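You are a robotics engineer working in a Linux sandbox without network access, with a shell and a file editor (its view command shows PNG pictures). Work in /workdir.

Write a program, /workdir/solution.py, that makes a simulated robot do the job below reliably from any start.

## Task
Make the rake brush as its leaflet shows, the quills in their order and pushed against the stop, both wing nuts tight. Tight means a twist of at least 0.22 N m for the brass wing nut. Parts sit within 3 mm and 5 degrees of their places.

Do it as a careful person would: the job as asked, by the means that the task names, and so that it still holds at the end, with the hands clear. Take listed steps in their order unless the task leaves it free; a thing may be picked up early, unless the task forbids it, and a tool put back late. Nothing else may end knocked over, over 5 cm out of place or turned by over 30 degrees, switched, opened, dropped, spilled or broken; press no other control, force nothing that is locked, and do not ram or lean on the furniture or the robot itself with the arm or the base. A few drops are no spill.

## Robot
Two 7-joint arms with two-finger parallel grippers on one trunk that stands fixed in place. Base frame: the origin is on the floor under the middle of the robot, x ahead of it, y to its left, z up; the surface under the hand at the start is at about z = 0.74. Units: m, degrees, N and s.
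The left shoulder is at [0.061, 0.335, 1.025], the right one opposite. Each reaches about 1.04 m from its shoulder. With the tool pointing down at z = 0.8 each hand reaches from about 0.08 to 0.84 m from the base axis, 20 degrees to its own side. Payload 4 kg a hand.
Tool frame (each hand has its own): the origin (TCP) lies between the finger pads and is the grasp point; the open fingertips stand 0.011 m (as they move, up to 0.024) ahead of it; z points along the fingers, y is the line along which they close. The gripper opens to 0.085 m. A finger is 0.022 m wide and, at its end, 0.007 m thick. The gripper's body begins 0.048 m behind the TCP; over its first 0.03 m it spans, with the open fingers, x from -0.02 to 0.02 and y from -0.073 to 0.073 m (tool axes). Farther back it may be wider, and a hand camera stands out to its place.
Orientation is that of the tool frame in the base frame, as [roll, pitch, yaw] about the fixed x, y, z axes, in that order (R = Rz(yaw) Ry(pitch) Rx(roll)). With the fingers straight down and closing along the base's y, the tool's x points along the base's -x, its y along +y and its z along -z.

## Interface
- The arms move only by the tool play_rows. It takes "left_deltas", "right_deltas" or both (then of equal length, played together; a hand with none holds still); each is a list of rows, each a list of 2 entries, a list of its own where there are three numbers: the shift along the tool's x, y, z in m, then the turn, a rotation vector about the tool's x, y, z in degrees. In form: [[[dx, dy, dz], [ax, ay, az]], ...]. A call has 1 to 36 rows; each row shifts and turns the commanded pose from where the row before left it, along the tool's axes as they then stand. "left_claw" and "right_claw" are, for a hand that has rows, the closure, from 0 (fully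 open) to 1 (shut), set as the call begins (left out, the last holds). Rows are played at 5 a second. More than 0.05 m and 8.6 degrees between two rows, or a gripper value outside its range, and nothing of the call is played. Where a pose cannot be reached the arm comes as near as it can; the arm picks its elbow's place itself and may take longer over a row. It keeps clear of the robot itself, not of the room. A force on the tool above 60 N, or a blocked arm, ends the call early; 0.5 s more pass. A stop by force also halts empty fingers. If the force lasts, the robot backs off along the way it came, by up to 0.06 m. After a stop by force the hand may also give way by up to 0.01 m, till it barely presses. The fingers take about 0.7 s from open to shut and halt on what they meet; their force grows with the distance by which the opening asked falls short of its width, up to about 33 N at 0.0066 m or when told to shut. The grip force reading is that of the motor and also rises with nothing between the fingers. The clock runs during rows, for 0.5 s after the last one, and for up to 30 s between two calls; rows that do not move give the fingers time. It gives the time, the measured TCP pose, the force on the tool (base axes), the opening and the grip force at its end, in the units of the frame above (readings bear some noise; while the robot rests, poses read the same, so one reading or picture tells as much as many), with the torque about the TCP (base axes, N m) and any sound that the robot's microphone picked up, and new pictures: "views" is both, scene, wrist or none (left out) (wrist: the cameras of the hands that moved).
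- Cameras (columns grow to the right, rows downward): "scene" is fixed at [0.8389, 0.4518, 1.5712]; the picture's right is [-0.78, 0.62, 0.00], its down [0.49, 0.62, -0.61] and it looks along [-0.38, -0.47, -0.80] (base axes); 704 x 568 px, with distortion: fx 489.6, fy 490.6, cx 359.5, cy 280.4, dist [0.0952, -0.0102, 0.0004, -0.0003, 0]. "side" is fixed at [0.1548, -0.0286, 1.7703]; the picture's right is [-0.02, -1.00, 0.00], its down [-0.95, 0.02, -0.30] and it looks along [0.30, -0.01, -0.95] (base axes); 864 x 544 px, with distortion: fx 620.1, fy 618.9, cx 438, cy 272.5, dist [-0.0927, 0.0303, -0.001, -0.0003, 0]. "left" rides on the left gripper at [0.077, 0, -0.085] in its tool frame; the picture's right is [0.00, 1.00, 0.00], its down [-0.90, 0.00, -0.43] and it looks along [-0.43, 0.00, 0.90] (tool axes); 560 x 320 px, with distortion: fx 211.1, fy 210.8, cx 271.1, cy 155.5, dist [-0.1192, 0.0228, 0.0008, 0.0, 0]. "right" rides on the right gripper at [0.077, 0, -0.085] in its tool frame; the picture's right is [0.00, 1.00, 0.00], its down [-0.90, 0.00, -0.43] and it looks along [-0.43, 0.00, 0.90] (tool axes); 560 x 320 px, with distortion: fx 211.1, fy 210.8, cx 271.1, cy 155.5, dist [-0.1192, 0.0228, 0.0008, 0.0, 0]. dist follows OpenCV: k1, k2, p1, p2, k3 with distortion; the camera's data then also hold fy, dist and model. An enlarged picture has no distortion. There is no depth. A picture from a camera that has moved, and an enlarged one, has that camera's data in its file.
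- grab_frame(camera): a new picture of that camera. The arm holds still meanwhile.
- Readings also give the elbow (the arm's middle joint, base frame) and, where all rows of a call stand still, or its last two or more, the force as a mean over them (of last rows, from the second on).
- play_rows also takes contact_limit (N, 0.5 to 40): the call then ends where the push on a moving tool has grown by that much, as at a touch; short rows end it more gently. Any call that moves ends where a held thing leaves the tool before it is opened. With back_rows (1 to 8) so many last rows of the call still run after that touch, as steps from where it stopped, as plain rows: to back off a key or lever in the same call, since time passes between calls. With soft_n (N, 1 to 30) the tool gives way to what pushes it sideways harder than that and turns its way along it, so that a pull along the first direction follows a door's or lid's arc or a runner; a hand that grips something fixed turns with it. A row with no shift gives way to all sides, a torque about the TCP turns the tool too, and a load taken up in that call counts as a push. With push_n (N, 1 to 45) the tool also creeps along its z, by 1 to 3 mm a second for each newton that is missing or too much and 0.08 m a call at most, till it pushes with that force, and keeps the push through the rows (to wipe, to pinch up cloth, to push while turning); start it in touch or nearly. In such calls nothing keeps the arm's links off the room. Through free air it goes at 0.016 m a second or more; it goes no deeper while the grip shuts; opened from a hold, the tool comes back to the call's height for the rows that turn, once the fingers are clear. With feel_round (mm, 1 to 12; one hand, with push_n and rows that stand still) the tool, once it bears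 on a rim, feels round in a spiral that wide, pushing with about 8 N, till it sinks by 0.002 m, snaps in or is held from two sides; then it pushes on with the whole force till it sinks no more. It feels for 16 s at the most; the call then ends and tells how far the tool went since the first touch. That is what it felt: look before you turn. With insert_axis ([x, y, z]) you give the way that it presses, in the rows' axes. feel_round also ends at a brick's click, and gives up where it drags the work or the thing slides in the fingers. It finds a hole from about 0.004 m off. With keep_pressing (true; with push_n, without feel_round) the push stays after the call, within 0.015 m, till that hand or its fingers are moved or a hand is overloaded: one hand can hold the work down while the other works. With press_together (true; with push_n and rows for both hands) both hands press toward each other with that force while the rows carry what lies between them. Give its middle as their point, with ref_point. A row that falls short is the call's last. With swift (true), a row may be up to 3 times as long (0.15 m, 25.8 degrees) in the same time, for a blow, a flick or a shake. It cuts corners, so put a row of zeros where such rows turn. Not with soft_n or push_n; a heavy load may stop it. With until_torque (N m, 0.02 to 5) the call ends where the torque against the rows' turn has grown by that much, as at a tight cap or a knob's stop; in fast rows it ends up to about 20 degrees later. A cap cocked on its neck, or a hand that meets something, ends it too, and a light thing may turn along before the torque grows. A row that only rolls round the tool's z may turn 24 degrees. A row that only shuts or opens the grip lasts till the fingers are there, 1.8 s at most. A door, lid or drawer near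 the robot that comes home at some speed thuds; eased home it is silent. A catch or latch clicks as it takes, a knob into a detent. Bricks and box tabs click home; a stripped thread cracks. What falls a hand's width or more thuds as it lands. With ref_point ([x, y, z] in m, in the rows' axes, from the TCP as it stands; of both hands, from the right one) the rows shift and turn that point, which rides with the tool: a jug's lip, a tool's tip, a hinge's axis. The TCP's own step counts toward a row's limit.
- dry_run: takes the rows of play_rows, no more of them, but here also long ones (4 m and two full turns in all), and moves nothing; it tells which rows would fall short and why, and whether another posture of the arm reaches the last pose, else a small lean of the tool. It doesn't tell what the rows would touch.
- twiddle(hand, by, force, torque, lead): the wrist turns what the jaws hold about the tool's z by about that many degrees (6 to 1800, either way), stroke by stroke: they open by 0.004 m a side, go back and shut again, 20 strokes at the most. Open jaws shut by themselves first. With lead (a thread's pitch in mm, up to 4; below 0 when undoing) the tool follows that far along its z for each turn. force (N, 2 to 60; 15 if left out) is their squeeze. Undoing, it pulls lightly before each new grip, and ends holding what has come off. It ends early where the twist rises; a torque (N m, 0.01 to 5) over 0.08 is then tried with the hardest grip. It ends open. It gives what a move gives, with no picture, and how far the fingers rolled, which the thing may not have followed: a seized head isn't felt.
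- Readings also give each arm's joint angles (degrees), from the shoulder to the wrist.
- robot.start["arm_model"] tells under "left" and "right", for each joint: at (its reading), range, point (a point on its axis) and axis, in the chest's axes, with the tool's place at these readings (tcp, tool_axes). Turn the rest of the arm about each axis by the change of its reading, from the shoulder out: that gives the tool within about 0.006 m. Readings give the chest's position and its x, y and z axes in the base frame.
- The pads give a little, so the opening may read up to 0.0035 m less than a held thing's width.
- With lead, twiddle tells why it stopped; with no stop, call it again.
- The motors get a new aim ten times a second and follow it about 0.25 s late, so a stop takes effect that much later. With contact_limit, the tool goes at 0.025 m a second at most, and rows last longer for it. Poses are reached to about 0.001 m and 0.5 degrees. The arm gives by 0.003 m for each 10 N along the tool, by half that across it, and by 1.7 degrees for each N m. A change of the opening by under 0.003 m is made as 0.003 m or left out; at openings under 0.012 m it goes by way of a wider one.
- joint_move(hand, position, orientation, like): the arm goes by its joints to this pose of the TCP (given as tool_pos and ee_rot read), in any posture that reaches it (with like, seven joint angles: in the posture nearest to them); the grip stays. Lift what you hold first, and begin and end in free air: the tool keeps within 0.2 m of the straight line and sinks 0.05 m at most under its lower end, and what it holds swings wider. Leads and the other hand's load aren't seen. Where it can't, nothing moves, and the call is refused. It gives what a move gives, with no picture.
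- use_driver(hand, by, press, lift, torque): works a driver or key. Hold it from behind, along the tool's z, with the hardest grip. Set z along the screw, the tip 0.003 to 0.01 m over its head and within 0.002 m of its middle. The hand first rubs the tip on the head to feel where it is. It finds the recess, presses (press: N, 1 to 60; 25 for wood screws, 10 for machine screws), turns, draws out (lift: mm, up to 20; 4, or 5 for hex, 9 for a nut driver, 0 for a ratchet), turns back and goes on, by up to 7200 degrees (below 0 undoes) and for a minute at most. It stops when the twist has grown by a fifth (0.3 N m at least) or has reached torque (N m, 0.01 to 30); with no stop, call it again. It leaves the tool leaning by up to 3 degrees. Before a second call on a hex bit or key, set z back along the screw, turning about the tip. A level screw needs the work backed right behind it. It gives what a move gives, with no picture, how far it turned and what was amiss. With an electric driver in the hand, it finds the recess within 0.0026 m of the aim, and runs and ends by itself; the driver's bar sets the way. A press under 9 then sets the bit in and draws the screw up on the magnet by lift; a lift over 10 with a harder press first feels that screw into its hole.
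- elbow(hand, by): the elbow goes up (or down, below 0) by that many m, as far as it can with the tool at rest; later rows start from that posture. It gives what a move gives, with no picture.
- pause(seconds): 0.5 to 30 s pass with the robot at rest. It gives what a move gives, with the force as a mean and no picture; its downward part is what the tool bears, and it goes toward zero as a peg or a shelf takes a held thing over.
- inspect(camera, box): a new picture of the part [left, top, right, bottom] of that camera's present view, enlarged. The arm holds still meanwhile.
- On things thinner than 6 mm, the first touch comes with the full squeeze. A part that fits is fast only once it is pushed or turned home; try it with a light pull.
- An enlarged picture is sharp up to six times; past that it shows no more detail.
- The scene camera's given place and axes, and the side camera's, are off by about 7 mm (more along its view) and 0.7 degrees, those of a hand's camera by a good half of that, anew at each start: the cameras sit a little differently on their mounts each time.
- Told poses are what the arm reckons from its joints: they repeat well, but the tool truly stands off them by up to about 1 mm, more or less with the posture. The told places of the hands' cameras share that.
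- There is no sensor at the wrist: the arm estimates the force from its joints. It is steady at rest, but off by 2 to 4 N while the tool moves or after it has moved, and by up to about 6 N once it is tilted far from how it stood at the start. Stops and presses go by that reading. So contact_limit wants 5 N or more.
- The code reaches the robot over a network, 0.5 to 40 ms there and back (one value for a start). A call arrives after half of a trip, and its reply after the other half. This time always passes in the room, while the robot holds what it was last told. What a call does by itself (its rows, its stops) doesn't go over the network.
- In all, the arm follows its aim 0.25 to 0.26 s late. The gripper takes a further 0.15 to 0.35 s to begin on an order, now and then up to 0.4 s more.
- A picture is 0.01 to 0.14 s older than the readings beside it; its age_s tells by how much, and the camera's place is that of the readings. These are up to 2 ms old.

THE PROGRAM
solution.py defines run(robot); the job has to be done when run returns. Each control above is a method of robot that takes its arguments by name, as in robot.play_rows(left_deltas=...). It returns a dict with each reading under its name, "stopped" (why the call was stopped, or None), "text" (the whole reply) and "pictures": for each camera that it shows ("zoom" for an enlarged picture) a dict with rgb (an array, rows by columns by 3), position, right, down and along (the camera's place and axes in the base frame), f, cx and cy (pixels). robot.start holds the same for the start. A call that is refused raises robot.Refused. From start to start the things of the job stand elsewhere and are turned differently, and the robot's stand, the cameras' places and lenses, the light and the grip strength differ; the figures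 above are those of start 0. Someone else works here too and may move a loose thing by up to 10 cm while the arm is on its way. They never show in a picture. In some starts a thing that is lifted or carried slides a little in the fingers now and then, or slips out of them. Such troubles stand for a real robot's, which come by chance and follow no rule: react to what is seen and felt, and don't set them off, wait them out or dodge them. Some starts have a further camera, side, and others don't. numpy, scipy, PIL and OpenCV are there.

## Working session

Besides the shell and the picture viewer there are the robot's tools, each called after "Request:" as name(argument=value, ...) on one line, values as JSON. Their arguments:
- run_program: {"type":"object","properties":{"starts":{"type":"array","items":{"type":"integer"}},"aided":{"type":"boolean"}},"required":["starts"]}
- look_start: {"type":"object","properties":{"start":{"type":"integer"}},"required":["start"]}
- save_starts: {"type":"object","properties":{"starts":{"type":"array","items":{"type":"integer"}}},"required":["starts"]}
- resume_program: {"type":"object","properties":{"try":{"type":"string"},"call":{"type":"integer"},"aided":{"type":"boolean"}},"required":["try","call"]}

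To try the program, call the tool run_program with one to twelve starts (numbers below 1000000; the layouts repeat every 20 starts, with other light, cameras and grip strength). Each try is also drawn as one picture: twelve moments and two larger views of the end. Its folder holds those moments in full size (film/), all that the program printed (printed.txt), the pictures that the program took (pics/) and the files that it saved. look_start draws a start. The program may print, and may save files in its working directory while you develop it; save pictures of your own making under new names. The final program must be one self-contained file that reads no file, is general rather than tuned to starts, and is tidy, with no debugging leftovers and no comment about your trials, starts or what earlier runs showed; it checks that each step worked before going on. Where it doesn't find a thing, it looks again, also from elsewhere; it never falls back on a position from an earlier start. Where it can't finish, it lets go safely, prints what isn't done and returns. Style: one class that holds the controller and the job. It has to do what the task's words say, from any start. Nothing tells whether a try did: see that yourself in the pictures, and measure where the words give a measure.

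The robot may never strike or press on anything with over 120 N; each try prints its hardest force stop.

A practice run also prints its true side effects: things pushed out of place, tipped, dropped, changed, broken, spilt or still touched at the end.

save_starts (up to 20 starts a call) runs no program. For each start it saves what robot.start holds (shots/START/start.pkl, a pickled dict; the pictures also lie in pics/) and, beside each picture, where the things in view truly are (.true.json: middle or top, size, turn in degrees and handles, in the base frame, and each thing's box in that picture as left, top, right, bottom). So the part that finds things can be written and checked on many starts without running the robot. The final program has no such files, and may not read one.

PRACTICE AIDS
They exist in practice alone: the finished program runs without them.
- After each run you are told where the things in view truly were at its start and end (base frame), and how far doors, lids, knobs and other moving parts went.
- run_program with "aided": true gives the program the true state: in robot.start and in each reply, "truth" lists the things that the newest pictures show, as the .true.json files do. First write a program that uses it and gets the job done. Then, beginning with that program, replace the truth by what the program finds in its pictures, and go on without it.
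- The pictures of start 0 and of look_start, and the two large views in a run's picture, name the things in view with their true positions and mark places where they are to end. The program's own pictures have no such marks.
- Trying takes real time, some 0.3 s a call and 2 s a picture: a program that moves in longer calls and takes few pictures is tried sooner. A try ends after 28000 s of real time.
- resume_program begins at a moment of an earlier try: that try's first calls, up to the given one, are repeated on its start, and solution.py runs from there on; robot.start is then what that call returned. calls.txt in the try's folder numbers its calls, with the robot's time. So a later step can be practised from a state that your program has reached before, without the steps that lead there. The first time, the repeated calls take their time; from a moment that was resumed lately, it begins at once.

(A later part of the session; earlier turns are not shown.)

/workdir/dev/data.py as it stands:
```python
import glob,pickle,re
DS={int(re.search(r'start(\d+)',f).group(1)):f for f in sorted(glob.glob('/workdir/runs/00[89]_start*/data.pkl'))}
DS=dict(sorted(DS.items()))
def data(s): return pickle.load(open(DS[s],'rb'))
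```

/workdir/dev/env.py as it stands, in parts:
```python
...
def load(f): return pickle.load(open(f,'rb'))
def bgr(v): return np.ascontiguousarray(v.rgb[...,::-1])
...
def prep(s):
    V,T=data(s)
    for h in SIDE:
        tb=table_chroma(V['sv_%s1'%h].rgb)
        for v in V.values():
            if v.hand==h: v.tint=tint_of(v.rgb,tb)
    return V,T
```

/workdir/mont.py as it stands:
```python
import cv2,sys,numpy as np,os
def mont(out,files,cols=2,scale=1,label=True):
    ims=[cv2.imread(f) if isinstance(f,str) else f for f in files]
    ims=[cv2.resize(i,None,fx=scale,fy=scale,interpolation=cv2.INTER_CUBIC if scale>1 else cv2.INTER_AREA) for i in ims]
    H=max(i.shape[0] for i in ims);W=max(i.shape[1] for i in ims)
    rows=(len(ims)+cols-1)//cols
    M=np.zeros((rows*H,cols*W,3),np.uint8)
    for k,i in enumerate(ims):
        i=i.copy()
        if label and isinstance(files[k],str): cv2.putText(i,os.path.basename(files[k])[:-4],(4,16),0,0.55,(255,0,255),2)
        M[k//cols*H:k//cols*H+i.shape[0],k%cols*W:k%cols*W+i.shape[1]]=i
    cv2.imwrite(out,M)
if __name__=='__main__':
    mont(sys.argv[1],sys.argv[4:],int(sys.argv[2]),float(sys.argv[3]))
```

```bash
cd /workdir && cat dev/core.py && cat dev/collect2.py && cat dev/env.py && ls dev runs
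```

```text
import itertools
from types import SimpleNamespace

import cv2
import numpy as np
from scipy.optimize import least_squares
from scipy.spatial.transform import Rotation

MM = 0.001
TABLE = 0.74
UP = np.array([0.0, 0.0, 1.0])
SIDE = {"left": 1, "right": -1}
JAW = 0.085
STILL = [[0, 0, 0], [0, 0, 0]]


def wrap(angle, period=360.0):
    return (angle + period / 2) % period - period / 2


def frame(origin=(0, 0, 0), yaw=0.0, pitch=0.0):
    pose = np.eye(4)
    pose[:3, :3] = Rotation.from_euler("ZY", [yaw, pitch], degrees=True).as_matrix()
    pose[:3, 3] = origin
    return pose


def nudge(step):
    pose = np.eye(4)
    pose[:3, :3] = Rotation.from_rotvec(step[3:6], degrees=True).as_matrix()
    pose[:3, 3] = step[:3]
    return pose


def gap(start, end):
    change = np.linalg.inv(start) @ end
    return np.r_[change[:3, 3], Rotation.from_matrix(change[:3, :3]).as_rotvec(degrees=True)]


def carry(pose, points):
    return np.asarray(points, float) @ pose[:3, :3].T + pose[:3, 3]


def yaw_of(pose):
    return np.degrees(np.arctan2(-pose[0, 1], pose[1, 1]))


def hand_pose(tcp, yaw, lean=0.0):
    return frame(tcp, yaw, lean) @ np.diag([-1.0, 1.0, -1.0, 1.0])


def lean_of(tool):
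    return np.degrees(np.arcsin(tool[2, 0]))


def raised(pose, height):
    return frame(height * UP) @ pose


def tip_reach(opening):
    return MM * np.interp(opening / MM, [17, 26, 34, 43, 51, 68, 85], [24.2, 23.8, 23.2, 22.0, 20.8, 16.9, 11.3])


def project(view, points):
    local = (np.asarray(points) - view.pose[:3, 3]) @ view.pose[:3, :3]
    return view.f * local[..., :2] / np.maximum(local[..., 2:], 1e-3) + view.centre


def camera_pose(picture):
    pose = np.eye(4)
    axes = np.stack([picture["right"], picture["down"], picture["along"]], 1)
    pose[:3, :3] = Rotation.from_matrix(axes).as_matrix()
    pose[:3, 3] = picture["position"]
    return pose


class Core:
    def __init__(self, robot):
        self.robot = robot
        self.readings = robot.start
        self.z_error = {hand: 0.0 for hand in SIDE}
        self.aim = {hand: self.tool(hand) for hand in SIDE}
        self.lens = {hand: robot.start["pictures"][hand] for hand in SIDE}
        self.mount = {hand: np.linalg.inv(self.tool(hand)) @ camera_pose(self.lens[hand]) for hand in SIDE}
        self.mount_error = {hand: np.eye(4) for hand in SIDE}

    def tool(self, hand):
        pose = np.eye(4)
        pose[:3, :3] = Rotation.from_euler("xyz", self.readings[hand + "_ee_rot"], degrees=True).as_matrix()
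        pose[:3, 3] = self.readings[hand + "_tool_pos"] - self.z_error[hand] * UP
        return pose

    def opening(self, hand):
        return self.readings[hand + "_opening"]

    def wrist_angle(self, hand, tcp, turn):
        shoulder = np.array([0.061, 0.335 * SIDE[hand]])
        bearings = [np.degrees(np.arctan2(*(p[:2] - shoulder)[::-1])) for p in (self.tool(hand)[:3, 3], tcp)]
        return self.readings[hand + "_joint angles"][6] - SIDE[hand] * (turn - bearings[1] + bearings[0])

    def turn_to(self, hand, goal):
        short = wrap(yaw_of(goal) - yaw_of(self.aim[hand]))
        def cost(turn):
            return abs(turn) + 10 * max(0, abs(self.wrist_angle(hand, goal[:3, 3], turn)) - 150)
        return min((short, short - 360, short + 360), key=cost)

    def rows(self, hand, goals, step):
        rows, last, yaw = [], self.aim[hand], yaw_of(self.aim[hand])
        for goal in goals:
            start = np.r_[last[:3, 3], yaw, lean_of(last)]
            yaw = yaw_of(self.aim[hand]) + self.turn_to(hand, goal) if abs(wrap(yaw_of(goal) - yaw)) > 20 else yaw + wrap(yaw_of(goal) - yaw)
            way = np.r_[goal[:3, 3], yaw, lean_of(goal)] - start
            count = int(np.ceil(max(np.linalg.norm(way[:3]) / step, np.linalg.norm(way[3:]) / 8, 1e-6)))
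            for i in range(1, count + 1):
                at = start + way * i / count
                pose = hand_pose(at[:3], *at[3:])
                row = gap(last, pose)
                rows.append([row[:3].tolist(), row[3:].tolist()])
                last = pose
        return rows

    def play(self, hand, rows, opening=None, **options):
        if opening is not None:
            options[hand + "_claw"] = float(np.clip(1 - opening / JAW, 0, 1))
        for first in range(0, len(rows), 36):
            self.readings = self.robot.play_rows(**{hand + "_deltas": rows[first:first + 36]}, **options)
            for shift, turn in rows[first:first + 36]:
                self.aim[hand] = self.aim[hand] @ nudge(np.r_[shift, turn])
            miss = gap(self.aim[hand], self.tool(hand))
            astray = np.linalg.norm(miss[:3]) > 1.5 * MM or np.linalg.norm(miss[3:]) > 0.5
            stopped = self.readings["stopped"]
            self.aim[hand] = self.aim[hand] @ nudge(miss * (1.0 if stopped or astray else 0.3))
            if stopped:
                return stopped
        return None

    def move(self, hand, *goals, step=0.04, **options):
        return self.play(hand, self.rows(hand, goals, step) + [STILL], **options)

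    def look(self, hand, point=None, width=None):
        lens = self.lens[hand]
        height, breadth = lens["rgb"].shape[:2]
        tool = self.tool(hand)
        camera = tool @ self.mount[hand] @ self.mount_error[hand]
        local = carry(np.linalg.inv(camera), point)
        middle = cv2.projectPoints(local[None], np.zeros(3), np.zeros(3), np.array([[lens["f"], 0, lens["cx"]], [0, lens["f"], lens["cy"]], [0, 0, 1]]), np.array(lens["dist"]))[0].ravel()
        size = np.array([breadth, height])
        half = size / 2 * np.clip(lens["f"] * width / local[2] / breadth, 1 / 6, 1)
        middle = np.clip(middle, half, size - half)
        box = [int(round(edge)) for edge in (*(middle - half), *(middle + half))]
        picture = self.robot.inspect(camera=hand, box=box)["pictures"]["zoom"]
        told = raised(camera_pose(picture), -self.z_error[hand])
        return SimpleNamespace(hand=hand, rgb=picture["rgb"], told=told, pose=told @ self.mount_error[hand], f=picture["f"],
                               centre=np.array([picture["cx"], picture["cy"]]), tool=tool, opening=self.opening(hand))

    def over(self, hand, point, height, yaw, lean=10.0):
        "tool pose that puts the camera straight above point"
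        pose = hand_pose((0, 0, 0), yaw, lean)
        tcp = np.asarray(point) + height * UP - (pose @ self.mount[hand])[:3, 3]
        arm = tcp - 0.309 * pose[:3, 2] - [0.061, 0.335 * SIDE[hand], 1.025]
        span = np.linalg.norm(arm[:2])
        tcp[:2] -= arm[:2] / span * max(0, span - np.sqrt(0.70 ** 2 - arm[2] ** 2))
        return hand_pose(tcp, yaw, lean)

    def home(self, hand):
        self.readings = self.robot.joint_move(hand=hand, position=[0.33, 0.42 * SIDE[hand], 1.0], orientation=[180, 0, wrap(180 + 120 * SIDE[hand])], like=[-50, 25, -40, 110, 20, 55, 85])
        self.aim[hand] = self.tool(hand)


import pickle
def run(robot):
    c=Core(robot); T={}; out={}
    def note(tr):
        for t in tr or []:
            L=T.setdefault(t['name'],[])
            if not any(np.linalg.norm(np.subtract(t['centre'],u['centre']))<0.004 for u in L): L.append(t)
    note(robot.start['truth'])
    ins=robot.inspect
    class R:
        def __getattr__(s,k): return getattr(robot,k)
        def inspect(s,**k):
            r=ins(**k); note(r.get('truth')); s.truth=r.get('truth'); return r
    c.robot=R()
    def save(name,v): v.truth=c.robot.truth; out[name]=v
    def go(h,*g,**k):
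        s=c.move(h,*g,**k); m=gap(g[-1],c.tool(h))
        if s or np.abs(m[:3]).max()>0.003 or np.abs(m[3:]).max()>1: print('MISS',len(out),h,s,np.round(m[:3]*1e3,1),np.round(m[3:],1),c.readings[h+'_joint angles'])
    def hop(h,goal,**k):
        a=c.aim[h]; z=max(a[2,3],goal[2,3],TABLE+0.10)
        go(h,raised(a,z-a[2,3]),raised(goal,z-goal[2,3]),goal,**k)
    park={h:hand_pose((0.30,0.48*SIDE[h],1.04),0) for h in SIDE}
    def survey(h):
        for i,x in enumerate((0.36,0.60)):
            p=np.array([x,0.17*SIDE[h],TABLE]); go(h,c.over(h,p,0.40,180)); save('sv_%s%d'%(h,i),c.look(h,p,0.66))
    def top(h,name,p,H,yaw,w,**k):
        hop(h,c.over(h,p,H,yaw),**k); save(name,c.look(h,p,w))
    def pre(h,name,p,yaw,op,w,back=0.0):
        hop(h,hand_pose(np.array(p)+(0.03+tip_reach(op))*UP,yaw),opening=op); save(name,c.look(h,carry(frame(p,yaw),(-back,0,0)),w))
    def paddle():
        t=T['rake brush paddle'][-1]; return frame([*t['centre'][:2],TABLE],t['yaw'])@frame((0,0.0645,0))
    def cal(h):
        P=paddle(); mid=carry(P,(0,-0.02,0.01))
        for i,(dy,H) in enumerate([(180,.22),(90,.30),(270,.2)]):
            top(h,'cal_%s%d'%(h,i),mid,H,dy*SIDE[h],H*1.65)
    def home(h):
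        try: c.home(h)
        except robot.Refused as e: print('REFUSED',h,e)
    home('right'); home('left'); print(c.readings['left_joint angles'],c.readings['right_joint angles'])
    L=[v for k,v in T.items() if 'leaflet' in k]
    survey('left'); home('left')
    if 'side' in robot.start['pictures']:
        r=robot.grab_frame(camera='side'); note(r['truth'])
        for t in r['truth']:
            if t['name']=='rake brush leaflet':
                b=np.clip(t['box'],0,[863,543,863,543]); out['leaf']=robot.inspect(camera='side',box=[int(b[0]*.6+b[2]*.4),int(b[1]*.5+b[3]*.5),int(b[2]),int(b[3])])['pictures']['zoom']['rgb']
    survey('right')
    h='right'
    cal(h)
    Q=sorted([t for k,v in T.items() if k.endswith(' quill') for t in v],key=lambda t:t['centre'][0]); ry=wrap(Q[0]['yaw'],180)
    top(h,'quills',np.mean([q['centre'] for q in Q],0),0.22,ry+90,0.34)
    for i in (0,4):
        p=carry(frame(Q[i]['centre'],ry),(0,0.021,0)); pre(h,'quillpre%d'%i,p,ry+90,0.026,0.2,0.02)
    home(h)
    h='left'; cal(h)
    for n,k in(('cork','cork strip'),('bar','red clamp bar')):
        t=T[k][-1]; y=wrap(t['yaw']-150,180)+150; p=np.array(t['centre'])
        top(h,n+'top',p,0.27,y,0.5,opening=0.085); pre(h,n+'pre',carry(frame(p,y),(-0.012,0,0)),y,0.04,0.3,0.04)
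    for i,t in enumerate(T['brass wing nut'][:2]):
        p=np.array(t['centre']); top(h,'nuttop%d'%i,p,0.2,150,0.1,opening=0.085); pre(h,'nutpre%d'%i,p,wrap(t['yaw']-90-150,180)+150,0.05,0.08)
    pickle.dump((out,T),open('data.pkl','wb'))
    P=paddle()
    if abs(wrap(yaw_of(P)-93))<3:
        g=hand_pose(carry(P,(0,-0.052,0.002))+tip_reach(0.023)*UP,yaw_of(P)+90)
        hop(h,g,opening=0.05); c.play(h,[STILL]*2,opening=0); print('held',c.opening(h))
        e=frame((0.55,-0.06,TABLE),-90)@np.linalg.inv(P)@g
        go(h,raised(g,0.04)); go(h,raised(e,0.04)); save('padheld',c.look(h,e[:3,3],0.4)); go(h,e); c.play(h,[STILL]*2,opening=0.05); go(h,raised(e,0.1))
    home(h)
exec(open('/workdir/src/a_head.py').read())
import pickle,sys,glob,os,json,time
sys.path.insert(0,'/workdir')
from mont import mont
exec(open('/workdir/dev/data.py').read())
np.set_printoptions(suppress=True,linewidth=200,precision=4)
def load(f): return pickle.load(open(f,'rb'))
def bgr(v): return np.ascontiguousarray(v.rgb[...,::-1])
def draw(v,thing,pose,k=1,im=None,col=(255,0,255)):
    im=cv2.resize(bgr(v),None,fx=k,fy=k,interpolation=cv2.INTER_CUBIC) if im is None else im
    for u in (project(v,carry(pose,outline(v,thing,pose)[0]))+.5)*k:
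        if 0<=u[0]<im.shape[1]-1 and 0<=u[1]<im.shape[0]-1: im[int(u[1]):int(u[1])+2,int(u[0]):int(u[0])+2]=col
    return im
def planpic(plan):
    t=np.nan_to_num(plan); im=np.dstack([np.exp(t[...,1])*.8,np.ones(PLAN_SHAPE),np.exp(t[...,0])*.9]); im=(im/im.max(2,keepdims=True)*220).astype(np.uint8); im[np.isnan(plan[...,0])]=0
    return np.ascontiguousarray(im[::-1,::-1])
def prep(s):
    V,T=data(s)
    for h in SIDE:
        tb=table_chroma(V['sv_%s1'%h].rgb)
        for v in V.values():
            if v.hand==h: v.tint=tint_of(v.rgb,tb)
    return V,T
dev:
cal0.pkl
collect.py
collect2.py
core.py
data.py
env.py
m1.py
m2.py
m3.py
t1.py
t2.py
t3.py
t4.py
t5.py
t6.py
t7.py
tools.py
vis.py

runs:
002_start0
003_start0
004_start0
005_start0
006_start0
007_start1
007_start5
008_start1
008_start11
008_start9
009_start10
009_start12
009_start15
009_start17
009_start19
009_start2
009_start3
009_start4
009_start5
009_start6
009_start7
009_start8
```

```bash
cd /workdir && cat dev/t5.py dev/t6.py dev/data.py truth_tab2.py mont.py; python truth_tab2.py 0; ls shots/0 shots/0/pics runs/009_start2
```

```text
exec(open('/workdir/dev/env.py').read())
o=[]
for s in DS:
    V,T=prep(s); plan=np.full((*PLAN_SHAPE,2),np.nan,np.float32); t0=time.time()
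    draw_plan(plan,[V['sv_%s%d'%(h,i)] for h in SIDE for i in(0,1)]); r=[]
    def rep(things,name,off):
        ts=[np.array(t['centre'][:2]) for t in T[name][:1 if 'paddle' in name else 2]]; good={}; bad=0
        for th in things:
            for sc,p in match(plan,th):
                d=[np.linalg.norm(carry(p,off)[:2]-t) for t in ts]
                if min(d)<0.016: good[int(np.argmin(d))]=max(good.get(int(np.argmin(d)),0),sc)
                elif min(d)>0.03: bad=max(bad,sc)
        r.append(f"{name[:4]} {min(good.get(i,0) for i in range(len(ts))):.2f}/{bad:.2f}")
    rep([PADDLE],'rake brush paddle',(0,-.0645,0)); rep([CORK],'cork strip',(0,0,0)); rep([BAR],'red clamp bar',(0,0,0)); rep([NUT,LYING_NUT],'brass wing nut',(0.004,0,0))
    for k in QUILLS: rep([QUILLS[k]],[n for n in T if n.startswith(k)][0],(.0635,0,0))
    print(s,*r,'%.1fs'%(time.time()-t0))
    if s in(1,10,15): 
        o.append(planpic(plan)); f=free_room(plan); o.append(cv2.cvtColor((np.clip(f/0.05,0,1)*200+55*(f>0)).astype(np.uint8)[::-1,::-1],cv2.COLOR_GRAY2BGR))
mont('/workdir/v/a.png',o[::2]+o[1::2],3)
exec(open('/workdir/dev/env.py').read())
o=[]
def near(v,things,p,r=0.03):
    plan=np.full((*PLAN_SHAPE,2),np.nan,np.float32); draw_plan(plan,[v])
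    L=[(sc,th,q) for th in things for sc,q in match(plan,th) if np.linalg.norm(carry(q,np.vstack(th.solids).mean(0))[:2]-p[:2])<r]
    return sorted(L,key=lambda a:-a[0])
f=lambda a:' '.join('%5.1f'%x for x in a)
for s in DS:
    V,T=prep(s); t=T['rake brush paddle'][0]; P0=frame([*t['centre'][:2],TABLE],t['yaw'])@frame((0,0.0645,0)); r=[]
    for h in SIDE:
        e,p,sh=fit_mount([V[f'cal_{h}{i}'] for i in range(3)],P0); r.append('%.2f'%sh)
        for v in V.values():
            if v.hand==h: v.pose=v.told@e
    Q=sorted([t for k,v in T.items() if k.endswith(' quill') for t in v],key=lambda t:t['centre'][0])
    for i in(0,4):
        t=Q[i]; th=QUILLS[t['name'].split()[0]]; G=frame(t['centre'],wrap(t['yaw'],180)-90)@frame((-.0635,0,0))
        g=near(V['quills'],[th],np.array(t['centre']))[0][2]; p1,s1=fit([V['quills']],th,g); p,s2=fit([V['quills'],V['quillpre%d'%i]],th,p1); d=gap(G,p)
        r.append(f'|Q {s1:.2f} {s2:.2f} z1{(p1[2,3]-.752)*1e3:5.1f} {f(d[:3]*1e3)} p{d[4]:4.1f}')
        if s in(3,10): o.append(draw(V['quillpre%d'%i],th,p))
    for n,k,th in(('cork','cork strip',CORK),('bar','red clamp bar',BAR)):
        t=T[k][0]; g=near(V[n+'top'],[th],np.array(t['centre']))[0][2]; p1,s1=fit([V[n+'top']],th,g); p,s2=fit([V[n+'top'],V[n+'pre']],th,p1)
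        d=carry(p,(0,0,t['size'][2]/2))-t['centre']; r.append(f'|{n[0]} {s1:.2f} {s2:.2f} {f(d*1e3)} p{abs(lean_of(p)):4.1f}/{t["tilt"]}')
        if s in(3,10): o.append(draw(V[n+'pre'],th,p))
    for i in(0,1):
        t=T['brass wing nut'][i]; F=[]
        for sc,th,g in near(V['nuttop%d'%i],[NUT,LYING_NUT],np.array(t['centre'])):
            p,s1=fit([V['nuttop%d'%i]],th,g); F.append((s1,th,p))
        F.sort(key=lambda a:-a[0]); s1,th,p=F[0]; p,s2=fit([V['nuttop%d'%i],V['nutpre%d'%i]],th,p)
        r.append(f"|N{'ok' if (th is NUT)==(t['tilt']==0) else 'BAD'} {s1:.2f}/{F[1][0] if len(F)>1 else 0:.2f} {s2:.2f}")
        if s in(2,19): o.append(draw(V['nutpre%d'%i],th,p))
    print('%2d'%s,*r)
mont('/workdir/v/a.png',o,4,0.9)
import glob,pickle,re
DS={int(re.search(r'start(\d+)',f).group(1)):f for f in sorted(glob.glob('/workdir/runs/00[89]_start*/data.pkl'))}
DS=dict(sorted(DS.items()))
def data(s): return pickle.load(open(DS[s],'rb'))
import json,glob,pickle,sys
for s in map(int,sys.argv[1:]):
    th={}
    for f in sorted(glob.glob(f'shots/{s}/pics/*.true.json')):
        for t in json.load(open(f))['things']:
            th[(t['name'],tuple(t['centre']))]=t
    d=pickle.load(open(f'shots/{s}/start.pkl','rb'))
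    print('==',s,'side' in d['pictures'],'order',''.join(k[0][0] for k in sorted((k for k in th if k[0].endswith(' quill')),key=lambda k:k[1][0])), d['pictures']['scene']['position'])
    o=[]
    for k in sorted(th):
        t=th[k]
        if t['name'].endswith('quill') or 'pan' in t['name']: continue
        o.append(f"{t['name'].split()[-2][:4]}{t['name'].split()[-1][:4]} {t['centre']} y{t['yaw']:.0f} t{t['tilt']}")
    print('   ',' | '.join(o))
import cv2,sys,numpy as np,os
def mont(out,files,cols=2,scale=1,label=True):
    ims=[cv2.imread(f) if isinstance(f,str) else f for f in files]
    ims=[cv2.resize(i,None,fx=scale,fy=scale,interpolation=cv2.INTER_CUBIC if scale>1 else cv2.INTER_AREA) for i in ims]
    H=max(i.shape[0] for i in ims);W=max(i.shape[1] for i in ims)
    rows=(len(ims)+cols-1)//cols
    M=np.zeros((rows*H,cols*W,3),np.uint8)
    for k,i in enumerate(ims):
        i=i.copy()
        if label and isinstance(files[k],str): cv2.putText(i,os.path.basename(files[k])[:-4],(4,16),0,0.55,(255,0,255),2)
        M[k//cols*H:k//cols*H+i.shape[0],k%cols*W:k%cols*W+i.shape[1]]=i
    cv2.imwrite(out,M)
if __name__=='__main__':
    mont(sys.argv[1],sys.argv[4:],int(sys.argv[2]),float(sys.argv[3]))
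== 0 True order ifpipcf [0.8389 0.4518 1.5712]
    barrest [0.479, 0.194, 0.746] y-85 t0 | wingnut [0.34, -0.024, 0.747] y81 t90 | wingnut [0.345, 0.052, 0.747] y160 t90 | corkstri [0.481, 0.167, 0.755] y5 t0 | quilrest [0.51, -0.257, 0.745] y-92 t0 | bruspadd [0.496, -0.022, 0.764] y-100 t0 | clambar [0.612, 0.309, 0.746] y-177 t0
runs/009_start2:
calls.txt
data.pkl
film
film.png
pics
printed.txt
solution.py

shots/0:
pics
start.pkl

shots/0/pics:
000_left.json
000_left.png
000_left.true.json
000_right.json
000_right.png
000_right.true.json
000_scene.json
000_scene.png
000_scene.true.json
000_side.json
000_side.png
000_side.true.json
```

View /workdir/start0/pics/000_side.png

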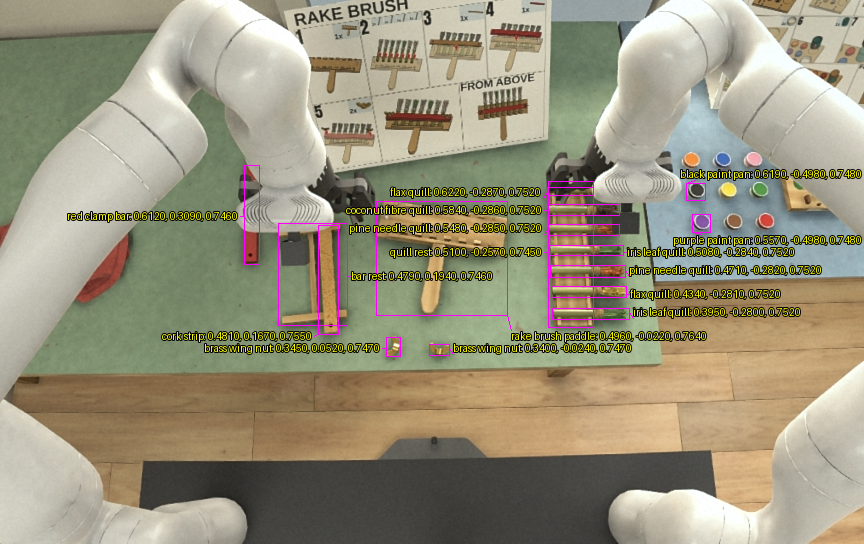

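```bash
cd /workdir && cat > dev/t8.py <<'EOF'
exec(open('/workdir/dev/env.py').read())
V,T=prep(3); V2,T2=prep(10)
mont('/workdir/v/a.png',[bgr(V['quillpre4']),bgr(V['quills']),bgr(V['corktop']),bgr(V['corkpre']),bgr(V2['bartop']),bgr(V2['nutpre0'])],2)
for s in range(20):
    zs=set()
    for f in glob.glob(f'/workdir/shots/{s}/pics/*.true.json'):
        for t in json.load(open(f))['things']:
            if t['name']=='rake brush paddle': zs.add((tuple(t['centre']),t['yaw']))
    d=load(f'/workdir/shots/{s}/start.pkl'); print(s,zs,d['chest position'])
EOF
python dev/t8.py
```

```text
0 {((0.496, -0.022, 0.764), -100.0)} [-0.0001, 0.0001, 1.0248]
1 {((0.417, -0.01, 0.764), -92.0)} [0.0, -0.0002, 1.0249]
2 {((0.496, 0.012, 0.764), -81.0)} [0.0, 0.0001, 1.0249]
3 {((0.439, -0.121, 0.764), -91.0)} [0.0001, 0.0001, 1.0248]
4 {((0.483, -0.037, 0.764), -101.0)} [0.0002, 0.0, 1.0248]
5 {((0.516, -0.033, 0.764), 158.0)} [0.0001, -0.0001, 1.0248]
6 {((0.59, -0.006, 0.764), -7.0)} [-0.0001, -0.0001, 1.0249]
7 {((0.494, -0.066, 0.764), -5.0)} [-0.0001, -0.0, 1.0248]
8 {((0.518, 0.03, 0.764), -94.0)} [-0.0001, 0.0001, 1.0247]
9 {((0.641, 0.014, 0.764), -94.0)} [-0.0001, 0.0, 1.0247]
10 {((0.579, -0.098, 0.764), -83.0)} [0.0001, -0.0, 1.0248]
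11 {((0.579, -0.099, 0.764), 93.0)} [-0.0001, 0.0, 1.0247]
12 {((0.494, -0.062, 0.764), -93.0)} [0.0, -0.0, 1.0247]
13 {((0.456, -0.024, 0.764), -88.0)} [-0.0001, -0.0, 1.0246]
14 {((0.52, 0.02, 0.764), -90.0)} [0.0002, 0.0, 1.0249]
15 {((0.498, -0.095, 0.764), -79.0)} [-0.0001, 0.0001, 1.0248]
16 {((0.523, -0.051, 0.764), -82.0)} [0.0002, 0.0002, 1.0247]
17 {((0.568, -0.108, 0.764), -3.0)} [0.0001, -0.0, 1.0248]
18 {((0.412, -0.07, 0.764), -95.0)} [0.0, 0.0002, 1.0248]
19 {((0.49, 0.014, 0.764), -97.0)} [-0.0, 0.0002, 1.0246]
```

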